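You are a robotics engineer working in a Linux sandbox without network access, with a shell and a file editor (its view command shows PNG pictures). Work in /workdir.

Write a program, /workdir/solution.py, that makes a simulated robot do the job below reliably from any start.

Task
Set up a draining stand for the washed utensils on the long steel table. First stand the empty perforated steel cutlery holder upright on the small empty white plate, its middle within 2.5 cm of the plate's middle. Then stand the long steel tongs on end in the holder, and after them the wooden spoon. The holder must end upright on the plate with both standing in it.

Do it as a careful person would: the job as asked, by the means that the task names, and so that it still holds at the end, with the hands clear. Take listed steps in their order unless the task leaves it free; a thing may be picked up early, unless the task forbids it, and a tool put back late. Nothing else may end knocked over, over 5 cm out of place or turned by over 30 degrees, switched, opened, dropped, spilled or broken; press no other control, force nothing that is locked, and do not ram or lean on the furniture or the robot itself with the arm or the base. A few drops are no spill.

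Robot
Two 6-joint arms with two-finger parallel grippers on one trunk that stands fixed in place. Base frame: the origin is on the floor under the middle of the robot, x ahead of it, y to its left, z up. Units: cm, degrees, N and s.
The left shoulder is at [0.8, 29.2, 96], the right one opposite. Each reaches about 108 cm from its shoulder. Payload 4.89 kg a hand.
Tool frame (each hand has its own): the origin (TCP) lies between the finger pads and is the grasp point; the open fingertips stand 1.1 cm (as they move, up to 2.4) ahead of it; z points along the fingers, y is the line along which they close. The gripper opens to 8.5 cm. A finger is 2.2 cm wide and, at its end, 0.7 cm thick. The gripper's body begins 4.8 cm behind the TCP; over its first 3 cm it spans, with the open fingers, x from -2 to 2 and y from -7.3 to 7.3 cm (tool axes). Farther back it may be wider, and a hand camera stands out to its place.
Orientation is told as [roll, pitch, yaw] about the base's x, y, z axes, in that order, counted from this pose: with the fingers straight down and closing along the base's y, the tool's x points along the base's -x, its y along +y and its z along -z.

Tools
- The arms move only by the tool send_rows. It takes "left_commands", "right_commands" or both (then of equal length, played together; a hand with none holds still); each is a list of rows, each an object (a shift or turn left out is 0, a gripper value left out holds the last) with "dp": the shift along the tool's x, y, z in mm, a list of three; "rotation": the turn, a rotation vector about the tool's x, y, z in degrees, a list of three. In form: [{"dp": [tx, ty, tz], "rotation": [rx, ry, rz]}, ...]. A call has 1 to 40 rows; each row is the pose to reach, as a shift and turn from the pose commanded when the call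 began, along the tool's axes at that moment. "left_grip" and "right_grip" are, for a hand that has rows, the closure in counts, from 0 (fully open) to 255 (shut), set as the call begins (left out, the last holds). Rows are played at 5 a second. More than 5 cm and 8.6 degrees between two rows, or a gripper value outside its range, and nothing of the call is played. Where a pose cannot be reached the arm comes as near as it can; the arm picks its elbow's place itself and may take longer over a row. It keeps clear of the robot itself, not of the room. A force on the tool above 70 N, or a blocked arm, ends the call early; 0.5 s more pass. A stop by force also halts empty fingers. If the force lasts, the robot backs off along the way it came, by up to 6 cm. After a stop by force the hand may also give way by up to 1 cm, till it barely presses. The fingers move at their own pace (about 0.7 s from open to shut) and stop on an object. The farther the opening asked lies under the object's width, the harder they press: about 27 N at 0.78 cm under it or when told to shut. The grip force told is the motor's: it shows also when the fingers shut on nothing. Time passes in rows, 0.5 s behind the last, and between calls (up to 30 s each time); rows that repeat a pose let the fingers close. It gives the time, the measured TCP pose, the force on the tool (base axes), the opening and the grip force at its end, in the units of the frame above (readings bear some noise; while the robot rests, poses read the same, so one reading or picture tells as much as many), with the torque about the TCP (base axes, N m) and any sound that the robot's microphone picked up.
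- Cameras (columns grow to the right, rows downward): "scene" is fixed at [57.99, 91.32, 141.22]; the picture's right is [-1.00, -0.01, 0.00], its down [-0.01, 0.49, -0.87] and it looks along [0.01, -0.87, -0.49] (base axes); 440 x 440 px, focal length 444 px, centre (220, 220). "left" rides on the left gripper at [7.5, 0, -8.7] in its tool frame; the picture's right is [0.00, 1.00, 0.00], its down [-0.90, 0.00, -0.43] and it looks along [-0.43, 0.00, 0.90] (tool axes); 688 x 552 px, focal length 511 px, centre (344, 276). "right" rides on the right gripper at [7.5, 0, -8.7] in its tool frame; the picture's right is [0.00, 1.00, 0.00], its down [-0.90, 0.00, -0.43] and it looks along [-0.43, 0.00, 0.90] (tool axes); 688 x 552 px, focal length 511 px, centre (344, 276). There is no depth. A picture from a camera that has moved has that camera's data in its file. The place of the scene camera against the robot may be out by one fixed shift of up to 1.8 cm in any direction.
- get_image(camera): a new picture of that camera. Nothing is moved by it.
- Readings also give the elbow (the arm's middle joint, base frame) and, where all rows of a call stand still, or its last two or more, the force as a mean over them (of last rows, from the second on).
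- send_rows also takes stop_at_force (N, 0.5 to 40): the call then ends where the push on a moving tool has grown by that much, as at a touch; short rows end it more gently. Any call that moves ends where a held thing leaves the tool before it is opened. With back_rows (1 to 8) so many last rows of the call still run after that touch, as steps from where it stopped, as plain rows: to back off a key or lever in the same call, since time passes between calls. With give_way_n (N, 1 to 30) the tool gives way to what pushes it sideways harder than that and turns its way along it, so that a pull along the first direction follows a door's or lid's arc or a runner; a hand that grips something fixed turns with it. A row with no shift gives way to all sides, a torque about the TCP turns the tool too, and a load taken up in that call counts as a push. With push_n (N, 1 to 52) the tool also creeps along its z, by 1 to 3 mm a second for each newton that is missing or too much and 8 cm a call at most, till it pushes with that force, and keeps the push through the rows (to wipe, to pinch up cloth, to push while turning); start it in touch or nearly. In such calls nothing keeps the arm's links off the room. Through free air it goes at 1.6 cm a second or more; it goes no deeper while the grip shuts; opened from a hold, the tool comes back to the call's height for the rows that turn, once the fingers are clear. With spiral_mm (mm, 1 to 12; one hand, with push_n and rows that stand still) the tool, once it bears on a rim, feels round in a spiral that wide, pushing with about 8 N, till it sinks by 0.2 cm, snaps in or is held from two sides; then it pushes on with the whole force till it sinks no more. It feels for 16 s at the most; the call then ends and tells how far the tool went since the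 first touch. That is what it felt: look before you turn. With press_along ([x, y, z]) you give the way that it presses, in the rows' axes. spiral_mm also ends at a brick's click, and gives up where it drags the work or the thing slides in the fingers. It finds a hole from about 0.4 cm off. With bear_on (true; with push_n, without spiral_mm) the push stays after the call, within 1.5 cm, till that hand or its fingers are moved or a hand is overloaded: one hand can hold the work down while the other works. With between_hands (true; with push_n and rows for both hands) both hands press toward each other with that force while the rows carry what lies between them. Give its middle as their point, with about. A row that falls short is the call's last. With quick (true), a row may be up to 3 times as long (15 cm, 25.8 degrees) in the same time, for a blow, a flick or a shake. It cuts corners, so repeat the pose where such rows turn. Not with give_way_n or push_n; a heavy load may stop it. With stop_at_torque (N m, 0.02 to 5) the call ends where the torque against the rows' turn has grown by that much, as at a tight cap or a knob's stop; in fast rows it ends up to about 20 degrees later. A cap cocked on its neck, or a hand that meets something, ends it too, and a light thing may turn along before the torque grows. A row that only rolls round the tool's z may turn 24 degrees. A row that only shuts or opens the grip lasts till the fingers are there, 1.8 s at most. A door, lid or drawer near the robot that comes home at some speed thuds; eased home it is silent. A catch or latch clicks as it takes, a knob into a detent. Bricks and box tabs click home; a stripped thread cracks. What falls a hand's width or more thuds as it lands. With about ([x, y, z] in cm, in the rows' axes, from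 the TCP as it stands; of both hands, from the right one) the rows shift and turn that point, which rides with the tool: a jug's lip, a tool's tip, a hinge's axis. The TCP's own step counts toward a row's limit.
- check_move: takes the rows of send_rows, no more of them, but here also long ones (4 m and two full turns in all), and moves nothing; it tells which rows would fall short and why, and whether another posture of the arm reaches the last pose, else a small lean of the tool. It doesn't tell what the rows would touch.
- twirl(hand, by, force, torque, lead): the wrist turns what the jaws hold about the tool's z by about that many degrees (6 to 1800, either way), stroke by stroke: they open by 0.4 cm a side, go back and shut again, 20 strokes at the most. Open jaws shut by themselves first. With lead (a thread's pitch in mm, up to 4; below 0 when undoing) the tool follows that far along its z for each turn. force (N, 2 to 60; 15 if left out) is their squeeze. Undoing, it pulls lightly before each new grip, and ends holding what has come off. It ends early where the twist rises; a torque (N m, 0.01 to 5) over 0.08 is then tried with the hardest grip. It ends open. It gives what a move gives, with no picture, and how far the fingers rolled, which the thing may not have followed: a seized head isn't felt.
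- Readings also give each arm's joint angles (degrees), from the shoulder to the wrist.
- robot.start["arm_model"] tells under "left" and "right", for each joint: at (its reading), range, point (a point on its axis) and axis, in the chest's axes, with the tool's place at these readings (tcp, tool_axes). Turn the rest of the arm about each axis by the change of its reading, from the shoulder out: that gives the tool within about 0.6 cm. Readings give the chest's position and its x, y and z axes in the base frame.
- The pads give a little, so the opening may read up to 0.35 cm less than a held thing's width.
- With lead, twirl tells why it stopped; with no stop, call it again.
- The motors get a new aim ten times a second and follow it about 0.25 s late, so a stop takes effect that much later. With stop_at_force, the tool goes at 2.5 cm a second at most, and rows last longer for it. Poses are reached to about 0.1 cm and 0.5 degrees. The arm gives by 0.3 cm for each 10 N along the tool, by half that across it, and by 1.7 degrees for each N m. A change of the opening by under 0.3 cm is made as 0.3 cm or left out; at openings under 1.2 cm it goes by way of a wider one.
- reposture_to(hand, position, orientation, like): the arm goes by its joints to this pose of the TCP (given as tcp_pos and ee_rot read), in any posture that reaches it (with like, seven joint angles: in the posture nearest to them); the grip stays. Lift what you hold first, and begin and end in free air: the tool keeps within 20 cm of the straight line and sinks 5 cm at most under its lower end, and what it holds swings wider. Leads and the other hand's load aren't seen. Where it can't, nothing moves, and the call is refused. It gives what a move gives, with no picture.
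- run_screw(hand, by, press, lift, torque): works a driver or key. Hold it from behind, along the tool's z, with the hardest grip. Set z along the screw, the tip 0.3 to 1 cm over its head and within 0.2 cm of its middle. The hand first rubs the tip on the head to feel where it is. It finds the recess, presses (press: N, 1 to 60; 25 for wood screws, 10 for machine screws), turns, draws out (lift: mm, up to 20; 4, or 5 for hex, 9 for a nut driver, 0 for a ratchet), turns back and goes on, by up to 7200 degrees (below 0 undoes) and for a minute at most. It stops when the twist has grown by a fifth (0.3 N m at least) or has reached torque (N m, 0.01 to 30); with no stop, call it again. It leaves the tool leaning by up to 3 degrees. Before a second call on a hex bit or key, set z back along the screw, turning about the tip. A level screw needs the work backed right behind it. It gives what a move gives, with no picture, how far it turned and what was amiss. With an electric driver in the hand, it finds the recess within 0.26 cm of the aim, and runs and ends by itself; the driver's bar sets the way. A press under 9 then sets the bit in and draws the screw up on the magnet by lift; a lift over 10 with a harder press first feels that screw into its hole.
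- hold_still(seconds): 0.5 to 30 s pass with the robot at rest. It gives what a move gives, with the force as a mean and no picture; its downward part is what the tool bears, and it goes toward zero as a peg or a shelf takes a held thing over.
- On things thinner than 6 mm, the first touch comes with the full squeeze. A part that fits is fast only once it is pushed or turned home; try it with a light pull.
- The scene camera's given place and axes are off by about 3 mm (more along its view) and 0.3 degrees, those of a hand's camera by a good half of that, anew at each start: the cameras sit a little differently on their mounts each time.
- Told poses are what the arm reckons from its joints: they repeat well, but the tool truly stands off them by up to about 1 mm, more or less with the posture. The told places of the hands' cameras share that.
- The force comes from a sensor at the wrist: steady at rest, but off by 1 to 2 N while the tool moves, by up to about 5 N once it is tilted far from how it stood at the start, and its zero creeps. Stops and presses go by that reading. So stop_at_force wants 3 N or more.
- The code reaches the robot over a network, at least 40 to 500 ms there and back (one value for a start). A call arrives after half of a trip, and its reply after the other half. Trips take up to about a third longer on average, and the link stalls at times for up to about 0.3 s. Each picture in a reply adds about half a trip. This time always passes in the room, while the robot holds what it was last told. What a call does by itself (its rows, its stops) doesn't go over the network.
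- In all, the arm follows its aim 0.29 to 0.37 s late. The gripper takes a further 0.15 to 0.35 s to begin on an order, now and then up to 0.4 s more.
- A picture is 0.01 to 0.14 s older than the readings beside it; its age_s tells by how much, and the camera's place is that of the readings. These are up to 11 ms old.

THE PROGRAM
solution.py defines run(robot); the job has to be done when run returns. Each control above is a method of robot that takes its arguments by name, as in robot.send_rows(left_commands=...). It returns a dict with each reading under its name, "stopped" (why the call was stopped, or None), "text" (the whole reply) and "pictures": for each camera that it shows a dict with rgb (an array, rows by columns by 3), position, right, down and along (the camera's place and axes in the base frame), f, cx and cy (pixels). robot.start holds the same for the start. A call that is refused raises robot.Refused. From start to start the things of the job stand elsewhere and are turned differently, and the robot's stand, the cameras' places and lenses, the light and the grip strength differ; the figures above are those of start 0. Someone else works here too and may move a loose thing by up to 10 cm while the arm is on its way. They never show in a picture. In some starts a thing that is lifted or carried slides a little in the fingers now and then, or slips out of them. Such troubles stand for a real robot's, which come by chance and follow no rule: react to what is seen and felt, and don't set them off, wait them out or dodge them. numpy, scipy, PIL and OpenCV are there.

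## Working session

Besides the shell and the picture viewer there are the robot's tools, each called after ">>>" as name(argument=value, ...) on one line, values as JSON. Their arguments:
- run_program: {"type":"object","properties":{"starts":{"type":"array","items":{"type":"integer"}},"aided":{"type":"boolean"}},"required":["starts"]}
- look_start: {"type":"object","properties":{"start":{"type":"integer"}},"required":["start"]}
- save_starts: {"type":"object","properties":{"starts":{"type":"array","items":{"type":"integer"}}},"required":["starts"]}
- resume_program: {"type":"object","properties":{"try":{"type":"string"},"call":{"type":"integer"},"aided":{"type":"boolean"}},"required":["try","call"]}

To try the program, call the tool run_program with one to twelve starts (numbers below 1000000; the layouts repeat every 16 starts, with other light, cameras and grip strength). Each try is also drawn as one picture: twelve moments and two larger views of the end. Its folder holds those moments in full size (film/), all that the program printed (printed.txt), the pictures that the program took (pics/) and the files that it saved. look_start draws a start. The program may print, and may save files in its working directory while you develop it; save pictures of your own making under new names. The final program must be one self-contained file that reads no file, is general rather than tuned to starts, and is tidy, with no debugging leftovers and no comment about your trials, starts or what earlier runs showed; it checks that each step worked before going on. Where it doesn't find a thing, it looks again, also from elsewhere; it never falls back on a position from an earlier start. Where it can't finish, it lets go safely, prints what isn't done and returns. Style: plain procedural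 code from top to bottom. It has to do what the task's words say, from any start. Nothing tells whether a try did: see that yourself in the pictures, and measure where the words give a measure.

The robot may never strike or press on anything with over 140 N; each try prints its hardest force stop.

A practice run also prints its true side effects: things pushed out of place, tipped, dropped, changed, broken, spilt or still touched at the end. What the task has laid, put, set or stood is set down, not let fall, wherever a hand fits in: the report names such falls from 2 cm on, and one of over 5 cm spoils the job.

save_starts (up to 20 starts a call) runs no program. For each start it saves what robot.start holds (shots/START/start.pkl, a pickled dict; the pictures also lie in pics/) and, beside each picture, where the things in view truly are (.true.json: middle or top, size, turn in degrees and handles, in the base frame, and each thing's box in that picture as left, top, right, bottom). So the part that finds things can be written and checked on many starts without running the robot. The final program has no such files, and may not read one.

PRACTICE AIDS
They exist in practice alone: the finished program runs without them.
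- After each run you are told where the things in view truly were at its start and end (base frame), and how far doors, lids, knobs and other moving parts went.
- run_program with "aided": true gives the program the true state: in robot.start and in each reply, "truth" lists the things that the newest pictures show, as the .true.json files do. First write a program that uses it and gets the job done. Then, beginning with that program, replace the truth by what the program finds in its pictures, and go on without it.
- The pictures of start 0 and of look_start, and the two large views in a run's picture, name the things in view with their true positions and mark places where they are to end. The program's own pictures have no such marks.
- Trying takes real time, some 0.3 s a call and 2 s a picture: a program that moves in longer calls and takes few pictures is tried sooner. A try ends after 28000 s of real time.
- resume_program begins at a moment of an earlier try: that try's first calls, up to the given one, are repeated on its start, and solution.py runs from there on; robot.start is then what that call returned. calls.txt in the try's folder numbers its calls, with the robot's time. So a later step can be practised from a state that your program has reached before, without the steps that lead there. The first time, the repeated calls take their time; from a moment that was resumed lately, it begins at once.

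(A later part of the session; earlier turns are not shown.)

```bash
cd /workdir; sed -n 1,460p dev/core.py
```

```text
"""Set up a draining stand: the cutlery holder on the plate, then the tongs and the spoon in the holder.

Units are cm and degrees; poses are 4 x 4 matrices in the base frame. Things are found by matching their outlines
to the edges in the hand cameras' pictures. What else stands on the table is measured by stereo and kept clear of.
"""
import itertools

import cv2
import numpy as np
from scipy import fft, ndimage
from scipy.spatial import cKDTree
from scipy.spatial.transform import Rotation

UP = np.array([0.0, 0.0, 1.0])
FINGERS_DOWN = np.diag([-1.0, 1.0, -1.0])
CAMERA = np.array([7.5, 0.0, -8.7])     # in the tool frame
CAMERA_TILT = 25.4
OPEN = 8.5
HOOK = 3.0                              # the opening at which the fingers drag a thing
SIDE = {"left": 1, "right": -1}
OTHER = {"left": "right", "right": "left"}

TABLE = 85.0
CARRY = TABLE + 36                      # utensils are turned on end at this height
PLATE_WELL = 0.7                        # the plate's middle, over the table
HOLDER_DEPTH = 13.0                     # from the middle of the rim down to the floor inside
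RIM = 5.45
TONGS_SPREAD = 7.0                      # each arm's angle to the middle line
CENTRED = 1.6                           # how far the holder may stand off the plate's middle
SEEN = 0.27                             # least share of an outline that has to match

now = {}                                # the robot's newest readings
world = {}                              # the things' poses, the table's front edge and the clutter
chance = np.random.default_rng(0)


# ---------------------------------------------------------------- geometry

def unit(v):
    return np.asarray(v, float) / np.linalg.norm(v, axis=-1, keepdims=True)


def level(azimuth):
    a = np.radians(azimuth)
    return np.stack([np.cos(a), np.sin(a), 0 * a], -1)


def heading(v):
    return np.degrees(np.arctan2(v[1], v[0]))


def turn(axis, degrees):
    return Rotation.from_rotvec(unit(axis) * degrees, degrees=True).as_matrix()


def rotvec(R):
    return Rotation.from_matrix(R).as_rotvec(degrees=True)


def pose(p, R=np.eye(3)):
    T = np.zeros(np.shape(p)[:-1] + (4, 4))
    T[..., :3, :3], T[..., :3, 3], T[..., 3, 3] = R, p, 1
    return T


def axes(x, z):
    """The rotation with this x axis and its z axis as near to z as can be."""
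    y = unit(np.cross(z, x))
    return np.stack([unit(x), y, np.cross(unit(x), y)], -1)


def shifted(T, shift):
    return pose(T[:3, 3] + shift, T[:3, :3])


def backed(T, distance):
    return shifted(T, -T[:3, 2] * distance)


def turned(T, point, axis, degrees):
    return pose(point, turn(axis, degrees)) @ shifted(T, -point)


def placed(T, points):
    return points @ np.swapaxes(T[..., :3, :3], -1, -2) + T[..., None, :3, 3]


def apart(A, B):
    """Horizontal distance between two poses."""
    return np.linalg.norm(A[:2, 3] - B[:2, 3])


def between(poses, cm, degrees, ease=False):
    """Small steps through the poses, without the first one."""
    steps = []
    for A, B in zip(poses, poses[1:]):
        shift, twist = B[:3, 3] - A[:3, 3], rotvec(A[:3, :3].T @ B[:3, :3])
        length = max(np.linalg.norm(shift) / cm, np.linalg.norm(twist) / degrees) * (1.5 if ease else 1)
        t = np.linspace(0, 1, int(length) + 2)[1:, None]
        t = t * t * (3 - 2 * t) if ease else t
        steps += list(pose(A[:3, 3] + t * shift, A[:3, :3] @ Rotation.from_rotvec(t * twist, degrees=True).as_matrix()))
    return steps


# ---------------------------------------------------------------- shapes of the things and of the hand

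def outline(*lines):
    """Rows of (point, offset, direction) along lines of (x, y, z, offset); the offset is across the line of sight."""
    rows = []
    for line in lines:
        line = np.array(line, float)
        for a, b in zip(line, line[1:]):
            n = max(1, round(np.linalg.norm(b[:3] - a[:3]) / 0.8))
            rows += [np.r_[a + (b - a) * (k + 0.5) / n, unit(b[:3] - a[:3])] for k in range(n)]
    return np.array(rows)


def ring(radius, z=0, offset=0):
    return [[*(radius * level(a))[:2], z, offset] for a in range(0, 361, 9)]


def tongs_side(arm):
    """The contour of one arm of the tongs: a strip that ends in a paddle."""
    corners = [(0, -0.8), (0, 0.8), (24.3, 0.8), (24.3, 1.8), (31.6, 1.8), (31.6, -0.8), (0, -0.8)]
    return [[s, arm * (0.35 + s * np.tan(np.radians(TONGS_SPREAD))), z, 0] for s, z in corners]


def foot_lines(radius):
    return [[[0, *(k * radius * level(a))[:2], 0] for k in (1, -1)] for a in range(0, 180, 30)]


def spoon_bowl(z=0):
    half = [(27, 1.1), (29.5, 2.2), (31.3, 2.65), (33, 2), (34.4, 0.6)]
    return [[s, w, z, 0] for s, w in half + [(s, -w) for s, w in half[::-1]]]


# A round thing's origin is the middle of its rim. A utensil's origin is its foot, with x along it.
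# "rest" is the height of the origin on the table, "pinch" the opening at which the fingers hold the thing.
SHAPES = {
    "plate": dict(
        edges=outline(ring(8.9)), body=outline(ring(8.9))[:, :3],
        channel="grey", rest=1.75, yaws=[0], middle=0),
    "holder": dict(
        edges=outline(ring(RIM, 0, 0.25), ring(RIM, 0, -0.25)),
        body=outline(*[ring(5.6 - 0.075 * d, -d) for d in np.arange(0, 13.5, 1.2)])[:, :3],
        channel="grey", rest=13.3, yaws=[0], middle=0, pinch=(0.5, 1.3)),
    "tongs": dict(
        edges=outline(tongs_side(1), tongs_side(-1), *foot_lines(0.6)), body=outline(tongs_side(1), tongs_side(-1))[:, :3],
        channel="grey", rest=0.8, yaws=np.arange(0, 360, 1.0), middle=16.5, pinch=(0.1, 0.6)),
    "spoon": dict(
        edges=outline([[0, 0, 0, 0.8], [27, 0, 0, 0.8]], [[0, 0, 0, -0.8], [27, 0, 0, -0.8]],
                      spoon_bowl(), *foot_lines(0.6)),
        body=outline(*[[[0, y, z, 0], [27, y, z, 0]] for y, z in ((0.8, 0), (-0.8, 0), (0, 0.8), (0, -0.8))],
                     spoon_bowl(0.6), spoon_bowl(-0.6))[:, :3],
        channel="wood", rest=0.8, yaws=np.arange(0, 360, 2.0), middle=17.8, pinch=(1.2, 2.0)),
}


def lying(name, x, y, yaw, base=TABLE):
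    return pose([x, y, base + SHAPES[name]["rest"]], turn(UP, yaw))


def middle(name, T):
    return T[..., :3, 3] + T[..., :3, 0] * SHAPES[name]["middle"]


def hand_boxes(width):
    """Fingers, links, knuckles, body, socket, camera and wrist as (x from, to, |y| from, to, z from, to) in the tool frame."""
    half = width / 2
    return np.array([
        [-1.2, 1.2, half - 0.1, half + 1.1, -1.6, 2.4 - width ** 2 / 60],
        [-2.0, 2.0, half - 0.1, half + 3.6, -4.8, -1.4],
        [-2.0, 2.0, 0, min(7.4, 6.35 + 0.25 * width), -9.6, -4.8],
        [-3.9, 3.9, 0, 3.9, -18, -9.2],
        [-5.7, -3.0, 0, 1.6, -12, -7.9],
        [3.5, 9.9, 0, 1.8, -12, -7.8],
        [-6.0, 6.0, 0, 6.0, -30, -18]])


def hand_gap(poses, width, points):
    """The least distance between the points and the hand on its way through the poses."""
    boxes, gap = hand_boxes(width), 9.0
    for T in between(poses[:1] + poses, 1.5, 5):
        p = (points - T[:3, 3]) @ T[:3, :3]
        p[:, 1] = abs(p[:, 1])
        p = p[(abs(p[:, 0]) < 13) & (p[:, 1] < 11) & (p[:, 2] < 6), None]
        outside = np.maximum(np.maximum(boxes[:, 0::2] - p, p - boxes[:, 1::2]), 0)
        gap = np.linalg.norm(outside, axis=-1).min(initial=gap)
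    return gap


def thing_gap(poses, name, tree):
    """The least distance between the tree's points and the thing on its way through the poses."""
    way = np.array(between(poses[:1] + poses, 1.0, 2.5))
    return min(9.0, tree.query(placed(way, SHAPES[name]["body"]), distance_upper_bound=3)[0].min())


def obstacles(*but):
    things = [placed(world[name], SHAPES[name]["body"]) for name in SHAPES if name not in but and name in world]
    return np.vstack([world["clutter"]] + things)


# ---------------------------------------------------------------- moving

def tool(hand):
    R = Rotation.from_euler("xyz", now[hand + "_ee_rot"], degrees=True).as_matrix()
    return pose(now[hand + "_tcp_pos"], R @ FINGERS_DOWN)


def rows_for(hand, poses):
    relative = np.linalg.inv(tool(hand)) @ np.array(poses)
    return [{"dp": (T[:3, 3] * 10).tolist(), "rotation": rotvec(T[:3, :3]).tolist()} for T in relative]


def play(robot, hand, poses, width=None, **options):
    """Play the poses as rows; True if nothing stopped them."""
    if width is not None:
        options[hand + "_grip"] = round(255 * (1 - width / OPEN))
    for first in range(0, len(poses), 40):
        now.update(robot.send_rows(**{hand + "_commands": rows_for(hand, poses[first:first + 40])}, **options))
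        if now["stopped"]:
            return False
    return True


def move(robot, hand, poses, cm=4.5, degrees=8, width=None):
    """Go through free air, at so many cm and degrees a row at most; True if the hand arrived."""
    played = play(robot, hand, between([tool(hand)] + poses, cm, degrees, ease=True), width)
    return played and np.linalg.norm(tool(hand)[:3, 3] - poses[-1][:3, 3]) < 1


def feel(robot, hand, poses, cm, force):
    """Go slowly till the hand touches something; True if it did."""
    return not play(robot, hand, between([tool(hand)] + poses, cm, 2), stop_at_force=force)


def grip(robot, hand, width):
    play(robot, hand, [tool(hand)] * 6, width)


def holds(hand, name):
    least, most = SHAPES[name]["pinch"]
    return least < now[hand + "_gripper_width"] < most and now[hand + "_finger_force"] > 5


def reachable(robot, hand, poses):
    try:
        return "every row is in reach" in robot.check_move(**{hand + "_commands": rows_for(hand, poses)})["text"]
    except robot.Refused:
        return False


def outward(hand, point):
    """The azimuth of a point as seen from the foot of an arm."""
    return heading(point - np.array(now["arm_model"][hand]["point"][0]))


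def park(robot, hand):
    move(robot, hand, [pose([44, 34 * SIDE[hand], CARRY + 4], FINGERS_DOWN)], width=OPEN)


# ---------------------------------------------------------------- pictures

def viewpoint(target, azimuth, slant, distance):
    """The tool pose at which the camera looks at the target, slant degrees off straight down."""
    along = level(azimuth) * np.sin(np.radians(slant)) - UP * np.cos(np.radians(slant))
    R = turn(UP, azimuth) @ turn([0, -1, 0], slant - CAMERA_TILT) @ FINGERS_DOWN
    return pose(np.asarray(target) - along * distance - R @ CAMERA, R)


def project(picture, points):
    """Columns, rows and pixels per cm of points in a picture."""
    d = points - picture["position"]
    scale = picture["f"] / np.maximum(d @ picture["along"], 0.5)
    return picture["cx"] + scale * (d @ picture["right"]), picture["cy"] + scale * (d @ picture["down"]), scale


def sample(image, u, v):
    return cv2.remap(image, u.astype(np.float32), v.astype(np.float32), cv2.INTER_LINEAR)


def prepared(picture, T, width):
    """The picture with its brightness, its wood colour and a mask of what the hand's own fingers leave free."""
    rgb = picture["rgb"].astype(np.float32)
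    r, g, b = cv2.split(cv2.GaussianBlur(rgb, (0, 0), 0.7))
    wood = np.minimum((r - b) / (r + b + 40), 2.5 * (r - g) / (r + g + 40))
    free = np.ones(r.shape, np.float32)
    for box, side in itertools.product(hand_boxes(width)[:2], (1, -1)):
        corners = np.array(list(itertools.product(box[:2], side * box[2:4], box[4:])))
        pixels = np.stack(project(picture, placed(T, corners))[:2], -1)
        cv2.fillConvexPoly(free, cv2.convexHull(pixels.astype(np.int32)), 0)
    return dict(picture, grey=np.log(rgb.mean(2) + 15), wood=3 * np.clip(wood, 0.05, 0.3),
                free=cv2.erode(free, np.ones((7, 7)), borderValue=0))


def look(robot, hand, T=None):
    """A picture from the hand's camera, taken where the hand is or, with open fingers, at T."""
    if T is not None:
        move(robot, hand, [T], width=OPEN)
    picture = robot.get_image(camera=hand)["pictures"][hand]
    return prepared(picture, tool(hand), now[hand + "_gripper_width"])


def edge_field(image):
    """Edges as complex numbers: up to 1 in size, at twice the gradient's angle so that its sign doesn't count."""
    g = cv2.Sobel(image, cv2.CV_32F, 1, 0) + 1j * cv2.Sobel(image, cv2.CV_32F, 0, 1)
    return g * g / (abs(g) ** 2 + 0.25)


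def search(pictures, name, base=TABLE, cell=0.125):
    """Poses at which the thing might rest anywhere on the table, the best first."""
    shape = SHAPES[name]
    edges = shape["edges"][shape["edges"][:, 2] >= 0]
    x, y = np.meshgrid(np.arange(48, 104, cell), np.arange(-85, 80, cell))
    plane = np.stack([x, y, np.full_like(x, base + shape["rest"] + np.median(edges[:, 2]))], -1)
    field, views = 0, 0.5
    for picture in pictures:
        u, v, _ = project(picture, plane)
        free = cv2.erode(sample(picture["free"], u, v), np.ones((3, 3))) > 0.99
        field = field + free * edge_field(sample(cv2.GaussianBlur(picture[shape["channel"]], (0, 0), 0.6), u, v))
        views = views + free
    field = ndimage.gaussian_filter(field / views, 1.2)[::2, ::2].astype(np.complex64)
    along = edges[:, 4] + 1j * edges[:, 5]
    spots = (edges[:, 0] + 1j * edges[:, 1] + 1j * along * edges[:, 3]) / (2 * cell)
    size = [fft.next_fast_len(n + int(abs(spots).max()) + 1) for n in field.shape]
    spectrum, peaks = fft.fft2(field, size), []
    for yaw in shape["yaws"]:
        spin = np.exp(1j * np.radians(yaw))
        at = np.round(spots * spin)
        stamp = np.zeros(size, np.complex64)
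        np.add.at(stamp, (at.imag.astype(int), at.real.astype(int)), -(along * spin) ** 2)
        score = fft.ifft2(spectrum * fft.fft2(stamp).conj()).real[:field.shape[0], :field.shape[1]]
        i, j = np.unravel_index(score.argmax(), score.shape)
        peaks.append((score[i, j], x[2 * i, 2 * j], y[2 * i, 2 * j], yaw))
    return np.array([lying(name, *peak[1:], base) for peak in sorted(peaks, reverse=True)[:4]])


def agreement(picture, name, poses, blur, above):
    """For each pose, how many points of the thing's outline lie on edges, and how many are in view."""
    shape = SHAPES[name]
    edges = shape["edges"]
    points = placed(poses, edges[:, :3])
    u, v, scale = project(picture, points)
    u_on, v_on, _ = project(picture, placed(poses, edges[:, :3] + 0.1 * edges[:, 4:]))
    along = np.exp(1j * np.arctan2(v_on - v, u_on - u))
    spots = u + 1j * v + 1j * along * edges[:, 3] * scale

    zoom = min(1.0, 11 * np.linalg.norm(points.mean((0, 1)) - picture["position"]) / picture["f"])
    image, free = [cv2.resize(picture[key], None, fx=zoom, fy=zoom, interpolation=cv2.INTER_AREA)
                   for key in (shape["channel"], "free")]
    field = ndimage.gaussian_filter(edge_field(cv2.GaussianBlur(image, (0, 0), 0.6)) * free, blur)
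    found = sample(np.dstack([field.real, field.imag, free]).astype(np.float32),
                   (spots.real + 0.5) * zoom - 0.5, (spots.imag + 0.5) * zoom - 0.5)
    found *= points[..., 2:] > above
    match = -((found[..., 0] - 1j * found[..., 1]) * along ** 2).real
    return match.sum(1), found[..., 2].sum(1)


def fit(pictures, name, guesses, spread, pivot=None, tries=600, above=0):
    """The pose near the guesses that suits the pictures best, and the share of the outline that matches in each.

    The spread is that of shifts along the thing's own axes and of turns about them, through the pivot.
    """
    pivot = pose([SHAPES[name]["middle"], 0, 0] if pivot is None else pivot)
    best = np.reshape(guesses, (-1, 4, 4))
    for blur, share in ((3, 1), (2.2, 0.5), (1.6, 0.25), (1.2, 0.12), (1.2, 0.05)):
        d = chance.normal(size=(tries, 6)) * spread * np.where(chance.random((tries, 6)) < 0.12, 1, share)
        nudges = pivot @ pose(d[:, :3], Rotation.from_rotvec(d[:, 3:], degrees=True).as_matrix()) @ np.linalg.inv(pivot)
        poses = np.vstack([best, best[chance.integers(len(best), size=tries)] @ nudges])
        match, visible = np.stack([agreement(picture, name, poses, blur, above) for picture in pictures], 1)
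        order = np.argsort((0.1 * visible - match).sum(0))
        best = poses[order[:12]]
    match, visible = match[:, order[0]], visible[:, order[0]]
    return best[0], (match / (visible + 3))[visible > max(10, 0.3 * visible.max())]


def refit(pictures, name, guesses):
    """The thing's pose if it rests near one of the guesses, else None."""
    T, shares = fit(pictures, name, guesses, [0.7, 0.7, 0, 0, 0, 1.5 if SHAPES[name]["middle"] else 0])
    return T if len(shares) and shares.mean() > SEEN else None


def find(pictures, name):
    """The pose of a thing that rests on the table, or of the holder on the plate; None if it isn't seen."""
    if name == "holder" and "plate" in world:
        guesses = search(pictures, name, TABLE + PLATE_WELL)
        if apart(guesses[0], world["plate"]) < 6:
            return refit(pictures, name, guesses)
    return refit(pictures, name, search(pictures, name))


def update(pictures, name):
    """Note where the pictures show the thing; False if they don't."""
    T = find(pictures, name)
    if T is not None:
        world[name] = T
    return T is not None


def locate(robot, hand, name):
    """Look for a thing where it was last seen, then all along the table; True if it is found."""
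    x = world["edge"] + 13
    last = middle(name, world[name])[1] if name in world else 30 * SIDE[hand]
    places = [(hand, last, 26), (hand, last, 42)]
    places += [(arm, y * SIDE[arm], 30) for arm in (hand, OTHER[hand]) for y in (5, 30, 55)]
    for count, (arm, y, slant) in enumerate(places):
        if count in (2, 5):
            park(robot, OTHER[arm])
        pictures = [look(robot, arm, viewpoint([x, y + aside, TABLE + 4], 0, slant + aside, 50)) for aside in (5, -5)]
        found = update(pictures, name)
        if found:
            break
    if arm != hand:
        park(robot, arm)
    return found


def relief(pictures):
    """Points on the sharp detail of the first picture, by stereo against the others."""
    first = pictures[0]
    fine = [cv2.GaussianBlur(p["grey"], (0, 0), 0.9) - cv2.GaussianBlur(p["grey"], (0, 0), 2.5) for p in pictures]
    v, u = np.indices(fine[0].shape)
    rays = first["along"] + ((u - first["cx"])[..., None] * first["right"]
                             + (v - first["cy"])[..., None] * first["down"]) / first["f"]
    corners = ([0, 0, -1, -1], [0, -1, 0, -1])
    frame = np.float32([u[corners], v[corners]]).T
    least, depth = np.full(u.shape, np.inf), np.zeros(u.shape)
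    for distance in 1 / np.linspace(1 / 25, 1 / 170, 130):
        costs = []
        for picture, detail in zip(pictures[1:], fine[1:]):
            there = np.float32(project(picture, first["position"] + distance * rays[corners])[:2]).T
            warped = cv2.warpPerspective(detail, cv2.getPerspectiveTransform(there, frame), u.shape[::-1])
            costs.append(cv2.GaussianBlur((warped - fine[0]) ** 2, (0, 0), 2.5)
                         / cv2.GaussianBlur(warped ** 2 + fine[0] ** 2 + 1e-5, (0, 0), 2.5))
        cost = (sum(costs) - 0.7 * np.max(costs, 0)) / (len(costs) - 0.7)
        depth[cost < least] = distance
        least = np.minimum(cost, least)
    sure = (least < 0.2) & (abs(fine[0]) > 0.025) & (cv2.erode(first["free"], np.ones((9, 9))) > 0.5)
    points = first["position"] + rays[sure] * depth[sure, None]
    points = points[points[:, 2] > TABLE - 0.8]
    return points[cKDTree(points).query_ball_point(points, 0.8, return_length=True) >= 15]


def survey(robot):
    """Find the table's edge, the four things and the clutter around them; gives the names of those not found."""
    pictures, clouds = [], []
    world["edge"] = 64.0
    for hand, y in (("right", -10), ("right", -45), ("left", 28)):
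        V = viewpoint([world["edge"] + 15, y, TABLE], 0, 28, 58)
        shots = [look(robot, hand, shifted(V, [dx, dy, 0])) for dx, dy in ((0, 0), (3, -2), (1.5, 4), (-5, 2), (-2, -6))]
        clouds.append(relief(shots))
        pictures += shots[2:]
        flat = np.vstack(clouds)
        flat = flat[flat[:, 2] < TABLE + 0.4, 0]
        if len(flat) > 100:
            counts, bins = np.histogram(flat, np.arange(45, 85, 0.5))
            world["edge"] = bins[np.convolve(counts, [1, 2, 1], "same").argmax()] + 0.25
    missing = [name for name in SHAPES if not update(pictures, name) and not locate(robot, "left", name)]

    points = np.vstack(clouds)
```

```bash
cd /workdir; sed -n 460,960p dev/core.py
```

```text
    points = np.vstack(clouds)
    points = points[np.unique(np.round(points * 2), axis=0, return_index=True)[1]]
    world["clutter"] = np.zeros((0, 3))
    own = cKDTree(obstacles()).query(points)[0] < 1.6
    tops = points[~own & (points[:, 2] > TABLE + 1.2) & (points[:, 0] > world["edge"] - 15)]
    world["clutter"] = np.vstack([tops, tops - UP * 1.5])
    return missing


# ---------------------------------------------------------------- picking up

def reach_down(robot, hand, name, G, way_in, across):
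    """Bring the open fingers to the thing, seeing on the way that it is still there; True if they are at it."""
    across = unit(across * [1, 1, 0])
    for distance in (15, 5, 0):
        if distance:
            arrived = move(robot, hand, [shifted(G, way_in * distance)], cm=3)
        elif name == "holder":
            arrived = not feel(robot, hand, [G], 0.4, 4)
        else:
            arrived = not feel(robot, hand, [shifted(G, way_in)], 0.4, 5)
            arrived = arrived and feel(robot, hand, [shifted(G, UP * 0.4), shifted(G, -UP * 0.7)], 0.08, 4)
            arrived = arrived and tool(hand)[2, 3] < G[2, 3] + 0.45
            move(robot, hand, [shifted(tool(hand), UP * 0.2)])
        T = refit([look(robot, hand)], name, world[name])
        if not arrived or T is None:
            return False
        offset = middle(name, T) - middle(name, world[name])
        if abs(offset @ across) > 0.8 or (distance == 15 and np.linalg.norm(offset) > 1.5):
            return False
        if distance:
            G, world[name] = [shifted(P, across * (offset @ across)) for P in (G, world[name])]
    return True


def back_out(robot, hand, way_in, distance):
    T = tool(hand)
    move(robot, hand, [shifted(T, way_in * 4)], cm=1.5)
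    move(robot, hand, [shifted(T, way_in * distance)])


# ---------------------------------------------------------------- the holder

def rim_grip(hand, T, swing=0):
    """The tool pose that pinches the holder's wall on the arm's own side, the fingers tilted along the rim."""
    azimuth = outward(hand, T[:3, 3]) + swing
    ahead, out = level(azimuth), level(azimuth + 90 * SIDE[hand])
    wall = unit(-UP - 0.074 * out)
    z = wall * np.cos(np.radians(25)) + ahead * np.sin(np.radians(25))
    return pose(T[:3, 3] + out * 5.42 + wall * 1.5 - z * 0.3, axes(z * (ahead @ z) - ahead, z))


def plate_view(hand, azimuth):
    return viewpoint(world["plate"][:3, 3] + [0, -5 * SIDE[hand], 5], -azimuth * SIDE[hand], 40, 48)


def pick_holder(robot, hand):
    """Pinch the holder's rim; gives the swing of the grip, or None if the holder isn't held."""
    points = obstacles("holder")
    for swing in (0, 20, -20, 40, -40, 60, -60):
        G = rim_grip(hand, world["holder"], swing)
        way = [shifted(G, UP * 22), G]
        if hand_gap(way, 4.5, points) > 1 and reachable(robot, hand, way):
            break
    else:
        return None
    move(robot, hand, way[:1], width=4.5)
    if reach_down(robot, hand, "holder", G, UP, G[:3, 1]):
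        grip(robot, hand, 0)
        if holds(hand, "holder"):
            return swing
        grip(robot, hand, 4.5)
    back_out(robot, hand, UP, CARRY - tool(hand)[2, 3])
    return None


def carry_holder(robot, hand, swing):
    """Carry the held holder over the plate, watched by the other hand, and set it down there."""
    start = tool(hand)
    across = start[:3, 1] * [1, 1, 0]
    held = np.linalg.inv(start) @ pose(world["holder"][:3, 3], axes(np.cross(across, UP), UP))
    move(robot, hand, [shifted(start, UP * 3.5)], cm=0.8)
    for attempt in range(5):
        if not holds(hand, "holder"):
            return
        goal = lying("holder", *world["plate"][:2, 3], 0, TABLE + PLATE_WELL)
        across = rim_grip(hand, goal, swing)[:3, 1] * [1, 1, 0]
        over = pose(goal[:3, 3] + UP * 3, axes(np.cross(across, UP), UP)) @ np.linalg.inv(held)
        T = tool(hand)
        if attempt and apart(T @ held, goal) < 0.6 and np.linalg.norm(rotvec(T[:3, :3].T @ over[:3, :3])) < 3:
            break
        way = [over]
        if thing_gap([T @ held, over @ held], "holder", cKDTree(world["clutter"])) < 1.5:
            way = [shifted(P, [world["edge"] + 10 - P[0, 3], 0, 0]) for P in (T, over)] + way
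        move(robot, hand, way, cm=2, degrees=4)
        world["holder"] = tool(hand) @ held
        if holds(hand, "holder"):
            pictures = [look(robot, OTHER[hand], plate_view(OTHER[hand], azimuth)) for azimuth in (35, 65)]
            update(pictures, "plate")
            T, shares = fit(pictures + [look(robot, hand)], "holder", world["holder"], [0.8, 0.1, 0.5, 1, 4, 3],
                            np.linalg.inv(held)[:3, 3], 800)
            if len(shares) and shares.mean() > SEEN:
                held = np.linalg.inv(tool(hand)) @ T
    feel(robot, hand, [shifted(tool(hand), -UP * 6)], 0.12, 4)


def stand_holder(robot):
    """One try at standing the holder on the plate; True if it was taken hold of."""
    hand = "left" if world["holder"][1, 3] >= world["plate"][1, 3] - 6 else "right"
    move(robot, OTHER[hand], [plate_view(OTHER[hand], 65)], width=OPEN)
    swing = pick_holder(robot, hand)
    if swing is None:
        locate(robot, hand, "holder")
        return False
    carry_holder(robot, hand, swing)
    world["holder"] = lying("holder", *world["holder"][:2, 3], 0, TABLE + PLATE_WELL)
    grip(robot, hand, 3.5)
    back_out(robot, hand, UP, CARRY - tool(hand)[2, 3])
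    return True


# ---------------------------------------------------------------- the utensils

def rod_grip(name, T, arm, s, roll, width):
    """The tool pose that pinches a lying utensil s cm from its foot, and the utensil's pose in the shut fingers.

    The tongs are taken by one arm. The hand leans to the utensil's top, so that it points down once that stands.
    """
    splay = arm * TONGS_SPREAD if name == "tongs" else 0
    along = level(heading(T[:3, 0]) + splay)
    point = T[:3, 3] + along * s + T[:3, 1] * 0.05 * splay
    z = -along * np.sin(np.radians(20)) - UP * np.cos(np.radians(20))
    R = turn(along, roll) @ axes(z * (along @ z) - along, z)
    lowest = 1.1 * abs(R[2, 0]) + (width / 2 + 0.7) * abs(R[2, 1])
    G = pose(point - R[:, 2] * (2.4 + (TABLE + lowest - point[2]) / -R[2, 2]), R)
    return G, point, along


def beyond(name, points):
    """The points without those that the lying utensil all but touches."""
    return points[cKDTree(placed(world[name], SHAPES[name]["body"])).query(points)[0] > 1.2]


def lifting_places(name):
    """Poses just over the table, the best first, where nothing hangs over the utensil and it is clear of the edge."""
    T, points = world[name], obstacles(name)
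    overhead = cKDTree(points[points[:, 2] > TABLE + 2.5, :2])
    dx, dy, yaw = np.mgrid[-12:6.1:0.5, -10:12.1:1, -20:21:2].reshape(3, -1)
    spin = Rotation.from_rotvec(yaw[:, None] * UP, degrees=True).as_matrix()
    places = pose(middle(name, T) + np.stack([dx, dy, 0 * dx + 2.55], -1), spin) @ shifted(T, -middle(name, T))
    gap = overhead.query(placed(places, SHAPES[name]["body"][::2])[..., :2], distance_upper_bound=1.7)[0].min(1)
    inside = middle(name, places)[:, 0] - world["edge"]
    cost = 0.15 * np.hypot(dx, dy) + 0.03 * abs(yaw) + 1.5 * np.maximum(0, 6.5 - inside) - 4 * np.minimum(gap, 1.6)
    order = [k for k in np.argsort(cost) if gap[k] > 1 and inside[k] > 2]
    return [places[order[k]] for k in np.unique(np.geomspace(1, 3000, 30).astype(int)) - 1 if k < len(order)]


def way_out(name, G, held, places, margin):
    """Hand poses that draw a pinched utensil out from under things and lift it, or None."""
    points = obstacles(name)
    points = points[np.linalg.norm(points[:, :2] - G[:2, 3], axis=1) < 38]
    tree = cKDTree(beyond(name, points))
    for place in places:
        L = place @ np.linalg.inv(world[name]) @ G
        way = [shifted(G, UP * 1.2), L, shifted(L, UP * (CARRY - L[2, 3]))]
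        if thing_gap([P @ held for P in way], name, tree) > margin / 2 and hand_gap(way, 1, points) > margin:
            return way
    return None


def plan_pick(robot, hand, name, margin):
    """A grip on the lying utensil and a way out for it that keep the hand so far from all else, or None."""
    T, points, places = world[name], obstacles(name), lifting_places(name)
    best, width, arms = (18.5, 2.4, (1, -1)) if name == "tongs" else (19.5, 3.6, (0,))
    options = []
    for arm, s, roll in itertools.product(arms, (0, 1.5, -1.5, 3), (0, 5, -5, 10, -10, 15, -15)):
        G, point, along = rod_grip(name, T, arm, best + s, roll, width)
        gap = hand_gap([backed(G, 30), G], width, points)
        if gap > margin:
            cost = 0.5 * abs(s) + 0.15 * abs(roll) + 0.1 * point[0] - 1.5 * min(gap, 2.5)
            held = np.linalg.inv(shifted(G, UP * 0.15)) @ turned(T, point, along, roll)
            options.append((cost, len(options), G, held))
    for _, _, G, held in sorted(options)[:12]:
        way = way_out(name, G, held, places, margin)
        if way and reachable(robot, hand, [backed(G, 30), G] + way):
            return G, width, held, way
    return None


def plan_drag(robot, hand, name):
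    """Where the fingers hook behind the utensil's near side, and where they draw it to, along the table's edge."""
    T, points = world[name], obstacles(name)
    splay = -TONGS_SPREAD * np.sign(T[0, 1]) if name == "tongs" else 0
    along = level(heading(T[:3, 0]) + splay)
    back = np.cross(UP, along) * np.sign(T[0, 1])
    tree, options = cKDTree(beyond(name, points)), []
    for s, slant, share in itertools.product((17.5, 20, 22), (35, 43, 50), (1, 0.6)):
        point = T[:3, 3] + along * s - back * (0.35 if splay else -0.7)
        R = axes(-back - UP * np.tan(np.radians(slant)), -UP)
        corner = point + back * (0.7 + 1.4 * np.tan(np.radians(slant))) - UP * 0.75
        G = pose(corner - R @ [1.1, 0, 2.2], R)
        pull = (world["edge"] + 3.2 - point[0]) * share
        draw = pose([pull, 0, 0]) @ turned(np.eye(4), point, UP, -heading(back) * share)
        end = draw @ shifted(G, -back * 0.7)
        gap = hand_gap([backed(G, 25), G, end, backed(end, 25)], HOOK, points)
        if pull < -1 and back[0] > 0.7 and gap > 0.6 and thing_gap([T, draw @ T], name, tree) > 0.3:
            options.append((0.15 * s + 0.03 * slant - 3 * share - 3 * min(gap, 2.2), len(options), G, end))
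    return next(((G, end) for _, _, G, end in sorted(options) if reachable(robot, hand, [backed(G, 25), G, end])), None)


def drag(robot, hand, name, G, end):
    """Draw a lying utensil out from under things with the tips of the open fingers."""
    move(robot, hand, [backed(G, 25)], width=HOOK)
    if reach_down(robot, hand, name, G, -G[:3, 2], G[:3, 0]):
        feel(robot, hand, [shifted(end, UP * (tool(hand)[2, 3] - end[2, 3]))], 0.4, 5)
        move(robot, hand, [shifted(tool(hand), -tool(hand)[:3, 0] * 0.5)])
    back_out(robot, hand, -tool(hand)[:3, 2], 25)


def lay_back(robot, hand, way):
    """Take the held utensil back along the way it was lifted, lay it on the table and let go."""
    move(robot, hand, [way[2]], cm=3, degrees=6)
    if not feel(robot, hand, [way[1]], 0.5, 5):
        feel(robot, hand, [shifted(way[1], -UP * 4)], 0.12, 4)
    grip(robot, hand, now[hand + "_gripper_width"] + 1.5)
    back_out(robot, hand, UP, CARRY - tool(hand)[2, 3])


def pick_utensil(robot, hand, name):
    """Pinch the lying utensil and lift it clear; gives its pose in the hand and the way it went, or None."""
    plan = plan_pick(robot, hand, name, 1.4)
    if plan is None:
        hook = plan_drag(robot, hand, name)
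        if hook:
            drag(robot, hand, name, *hook)
            return None
    plan = plan or plan_pick(robot, hand, name, 0.9) or plan_pick(robot, hand, name, 0.4)
    if plan is None:
        return None
    G, opening, held, way = plan
    move(robot, hand, [backed(G, 30)], width=opening)
    if reach_down(robot, hand, name, G, -G[:3, 2], G[:3, 1]):
        grip(robot, hand, 0)
    if not holds(hand, name):
        grip(robot, hand, opening)
        back_out(robot, hand, -G[:3, 2], 30)
        return None
    move(robot, hand, way[:2], cm=0.8, degrees=3)
    if holds(hand, name):
        move(robot, hand, way[2:], cm=2)
    if holds(hand, name):
        return held, way
    rest = [P for P in way[1:] if P[2, 3] > tool(hand)[2, 3] - 0.5]
    move(robot, hand, rest or way[2:], cm=2.5)
    return None


def upright(name, held, foot, mouth, azimuth):
    """The utensil's pose from its foot through a point of the holder's mouth, held from the given azimuth."""
    side = np.linalg.inv(held)[2, 2] * level(azimuth)
    return pose(foot, axes(mouth - foot, side))


def stand_options(hand, name):
    """Ways to put a utensil in: cost, then foot, entry and resting point at the rim, then the hand's azimuth."""
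    rim = world["holder"][:3, 3]
    floor, radial = rim - UP * HOLDER_DEPTH, outward(hand, rim)
    for swing in (0, 12, -12, 24, -24, 36, -36):
        azimuth = radial + swing
        if name == "tongs":
            d = level(azimuth)
            yield 0.03 * abs(swing - 12 * SIDE[hand]), floor + 1.9 * d, rim + 1.0 * d, rim + 3.6 * d, azimuth
            continue
        for lean, aside in itertools.product(range(0, 360, 15), (0, 1.2, -1.2, 2.2, -2.2)):
            d, off = level(lean), level(lean + 90) * aside
            back, front = np.sqrt(2.9 ** 2 - aside ** 2), np.sqrt(3.9 ** 2 - aside ** 2)
            yield (0.02 * abs(swing) + 0.5 * abs(aside), floor + off - back * d, rim + off + (front - 2.5) * d,
                   rim + off + front * d, azimuth)


def stand_way(name, held, option):
    """Hand poses from over the holder's mouth down to where the utensil leans on the rim."""
    _, foot, entry, rest, azimuth = option
    going_in, resting = upright(name, held, foot, entry, azimuth), upright(name, held, foot, rest, azimuth)
    way = [shifted(going_in, (entry - foot) * 1.3), shifted(going_in, (entry - foot) * 0.3), shifted(resting, UP * 1.5), resting]
    return [T @ np.linalg.inv(held) for T in way]


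def plan_stand(robot, hand, name, held, tried):
    """The way in that keeps the hand and the utensil best clear of the rim, the other utensil and the clutter."""
    near = obstacles(name, "holder", "plate")
    near = near[np.linalg.norm(near[:, :2] - world["holder"][:2, 3], axis=1) < 40]
    tree = cKDTree(near)
    points = np.vstack([near, placed(world["holder"], SHAPES["holder"]["body"])])
    ranked = []
    for option in stand_options(hand, name):
        way = stand_way(name, held, option)
        if way[-1][2, 2] < -0.15 and all(np.linalg.norm(option[1] - foot) > 1.5 for foot in tried):
            gap = thing_gap([T @ held for T in way], name, tree)
            ranked.append((option[0] - 4 * min(gap, 1.5), len(ranked), gap, option, way))
    checked = []
    for cost, index, gap, option, way in sorted(ranked)[:40]:
        room = hand_gap(way + [backed(way[-1], 8)], SHAPES[name]["pinch"][1] + 0.8, points)
        if gap > 0.15 and room > 0.3:
            checked.append((cost - 3 * min(room, 1.5), index, option, way))
    return next((option for _, _, option, way in sorted(checked) if reachable(robot, hand, way)), None)


def side_view(hand):
    """Where the free hand watches from, square to the hand that works."""
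    rim = world["holder"][:3, 3]
    return viewpoint(rim + UP * 17, outward(OTHER[hand], rim) - 90 * SIDE[hand], 70, 57)


def in_hand(picture, hand, name, held):
    """The utensil's pose in the fingers as the picture shows it, or as before if it isn't made out."""
    pinch = np.array([0, 0, 1.6])
    guesses = [tool(hand) @ turned(held @ pose([slide, 0, 0]), pinch, [0, 1, 0], swing)
               for swing in np.arange(-40, 41, 1.5) for slide in (-2, 0, 2)]
    T, shares = fit([picture], name, guesses, [1.5, 0.05, 0.3, 2, 1.5, 0.5], placed(np.linalg.inv(held), pinch[None])[0],
                    1500, world["holder"][2, 3])
    return np.linalg.inv(tool(hand)) @ T if len(shares) and shares.mean() > SEEN else held


def put_in(robot, hand, name, held):
    """Stand the held utensil in the holder and let go; False if it is still in the hand."""
    tried = []
    for _ in range(4):
        option = plan_stand(robot, hand, name, held, tried)
        if option is None:
            return False
        move(robot, hand, [shifted(stand_way(name, held, option)[0], UP * 2)], cm=2.5, degrees=5)
        if not holds(hand, name):
            return True
        picture = look(robot, OTHER[hand])
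        holder = refit([picture], "holder", world["holder"])
        if holder is None:
            return False
        moved = apart(holder, world["holder"]) > 0.8
        world["holder"] = holder if moved else world["holder"]
        before, held = held, in_hand(picture, hand, name, held)
        if moved or np.linalg.norm(held[:3, 3] - before[:3, 3]) > 2.5:
            continue

        way = stand_way(name, held, option)
        move(robot, hand, way[:1], cm=1, degrees=3)
        if not feel(robot, hand, way[1:3], 0.45, 4):
            feel(robot, hand, [shifted(way[3], -UP * 2)], 0.08, 3)
        if holds(hand, name) and (tool(hand) @ held)[2, 3] > option[1][2] + 1.2:
            held = in_hand(look(robot, OTHER[hand]), hand, name, held)
        if holds(hand, name) and (tool(hand) @ held)[2, 3] > option[1][2] + 1.9:
            tried.append(option[1])
            move(robot, hand, [P for P in way[1::-1] if P[2, 3] > tool(hand)[2, 3]] or way[:1], cm=1.5, degrees=3)
            continue

        world[name] = tool(hand) @ held
        grip(robot, hand, SHAPES[name]["pinch"][1] + 0.8)
        T = tool(hand)
        move(robot, hand, [backed(T, 5)], cm=0.5)
        move(robot, hand, [backed(T, 12), shifted(backed(T, 18), UP * 12)])
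        return True
    return False


def leaning_guesses(name, count=12000):
    """Poses in which a utensil may stand in the holder."""
    rim = world["holder"][:3, 3]
    foot = rim - UP * HOLDER_DEPTH + level(chance.uniform(0, 360, count)) * 3.6 * np.sqrt(chance.random((count, 1)))
    side = chance.uniform(0, 360, count)
    mouth = rim + level(side) * (3.7 if name == "tongs" else 4.3) * np.minimum(chance.uniform(0.2, 3, (count, 1)), 1)
    spin = chance.normal(0, 8, count) + chance.choice([0, 180] if name == "tongs" else range(360), count)
    return pose(foot, axes(mouth - foot, level(side + spin)))


def stands_in_holder(pictures, name):
    """Whether the pictures all show the utensil standing on the holder's floor; notes its pose if so."""
    rim = world["holder"][:3, 3]
    guesses = np.vstack([leaning_guesses(name), world[name][None]])
    T, shares = fit(pictures, name, guesses, [0.8, 0.4, 0.4, 15, 2.5, 2.5], tries=1500, above=rim[2])
    T, shares = fit(pictures, name, T, [3, 0.1, 0.1, 60 if name == "spoon" else 5, 0.3, 0.3], tries=1500, above=rim[2])
    foot = T[:3, 3] - rim + UP * HOLDER_DEPTH
    if len(shares) < 2 or shares.min() < SEEN or shares.mean() < 1.4 * SEEN:
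        return False
    if np.linalg.norm(foot[:2]) > RIM or abs(foot[2]) > 5 or T[2, 0] < 0.75:
        return False
    world[name] = T
    return True


def inspect(robot, names):
    """Look at the stand with both hands, again from elsewhere if need be; gives those utensils that stand in it."""
    found = []
    for azimuth, slant in ((55, 55), (30, 65), (75, 45)):
        target = world["plate"][:3, 3] + UP * 17
        pictures = [look(robot, hand, viewpoint(target, -azimuth * SIDE[hand], slant, 50)) for hand in SIDE]
        unseen = [name for name in ("plate", "holder") if not update(pictures, name)]
        found += [name for name in names if name not in found and stands_in_holder(pictures, name)]
        if not unseen and len(found) == len(names):
            break
    for name in unseen:
        locate(robot, "left", name)
    return found


def stand_utensil(robot, name):
    """One try at standing a utensil on end in the holder; True if it left the hand there or on the way."""
    hand = "left" if middle(name, world[name])[1] > world["holder"][1, 3] else "right"
    move(robot, OTHER[hand], [side_view(OTHER[hand])], width=OPEN)
    picked = locate(robot, hand, name) and pick_utensil(robot, hand, name)
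    if not picked:
        return False
    held, way = picked
    if put_in(robot, hand, name, held):
        return True
    lay_back(robot, hand, way)
    return False


# ---------------------------------------------------------------- the job

def undone(inside):
    """The things that aren't in their places, in the order of the job."""
    on_plate = apart(world["holder"], world["plate"]) < CENTRED
    return ["holder"] * (not on_plate) + [name for name in ("tongs", "spoon") if name not in inside]


def run(robot):
    now.update(robot.start)
    missing = survey(robot)
    inside, tries = [], dict.fromkeys(SHAPES, 0)
    while not missing and undone(inside) and tries[undone(inside)[0]] < 6:
        name = undone(inside)[0]
        tries[name] += 1
        if name == "holder" and stand_holder(robot):
            inside = inspect(robot, inside)
        elif name != "holder" and stand_utensil(robot, name):
            inside = inspect(robot, inside + [name])
    for hand in SIDE:
        park(robot, hand)
    if missing:
        print("Nothing is done. Not found:", ", ".join(missing))
    elif undone(inside):
        print("Not done. Not in place:", ", ".join(undone(inside)))
    else:
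        print(f"Done. The holder is {apart(world['holder'], world['plate']):.1f} cm off the plate's middle.")
```

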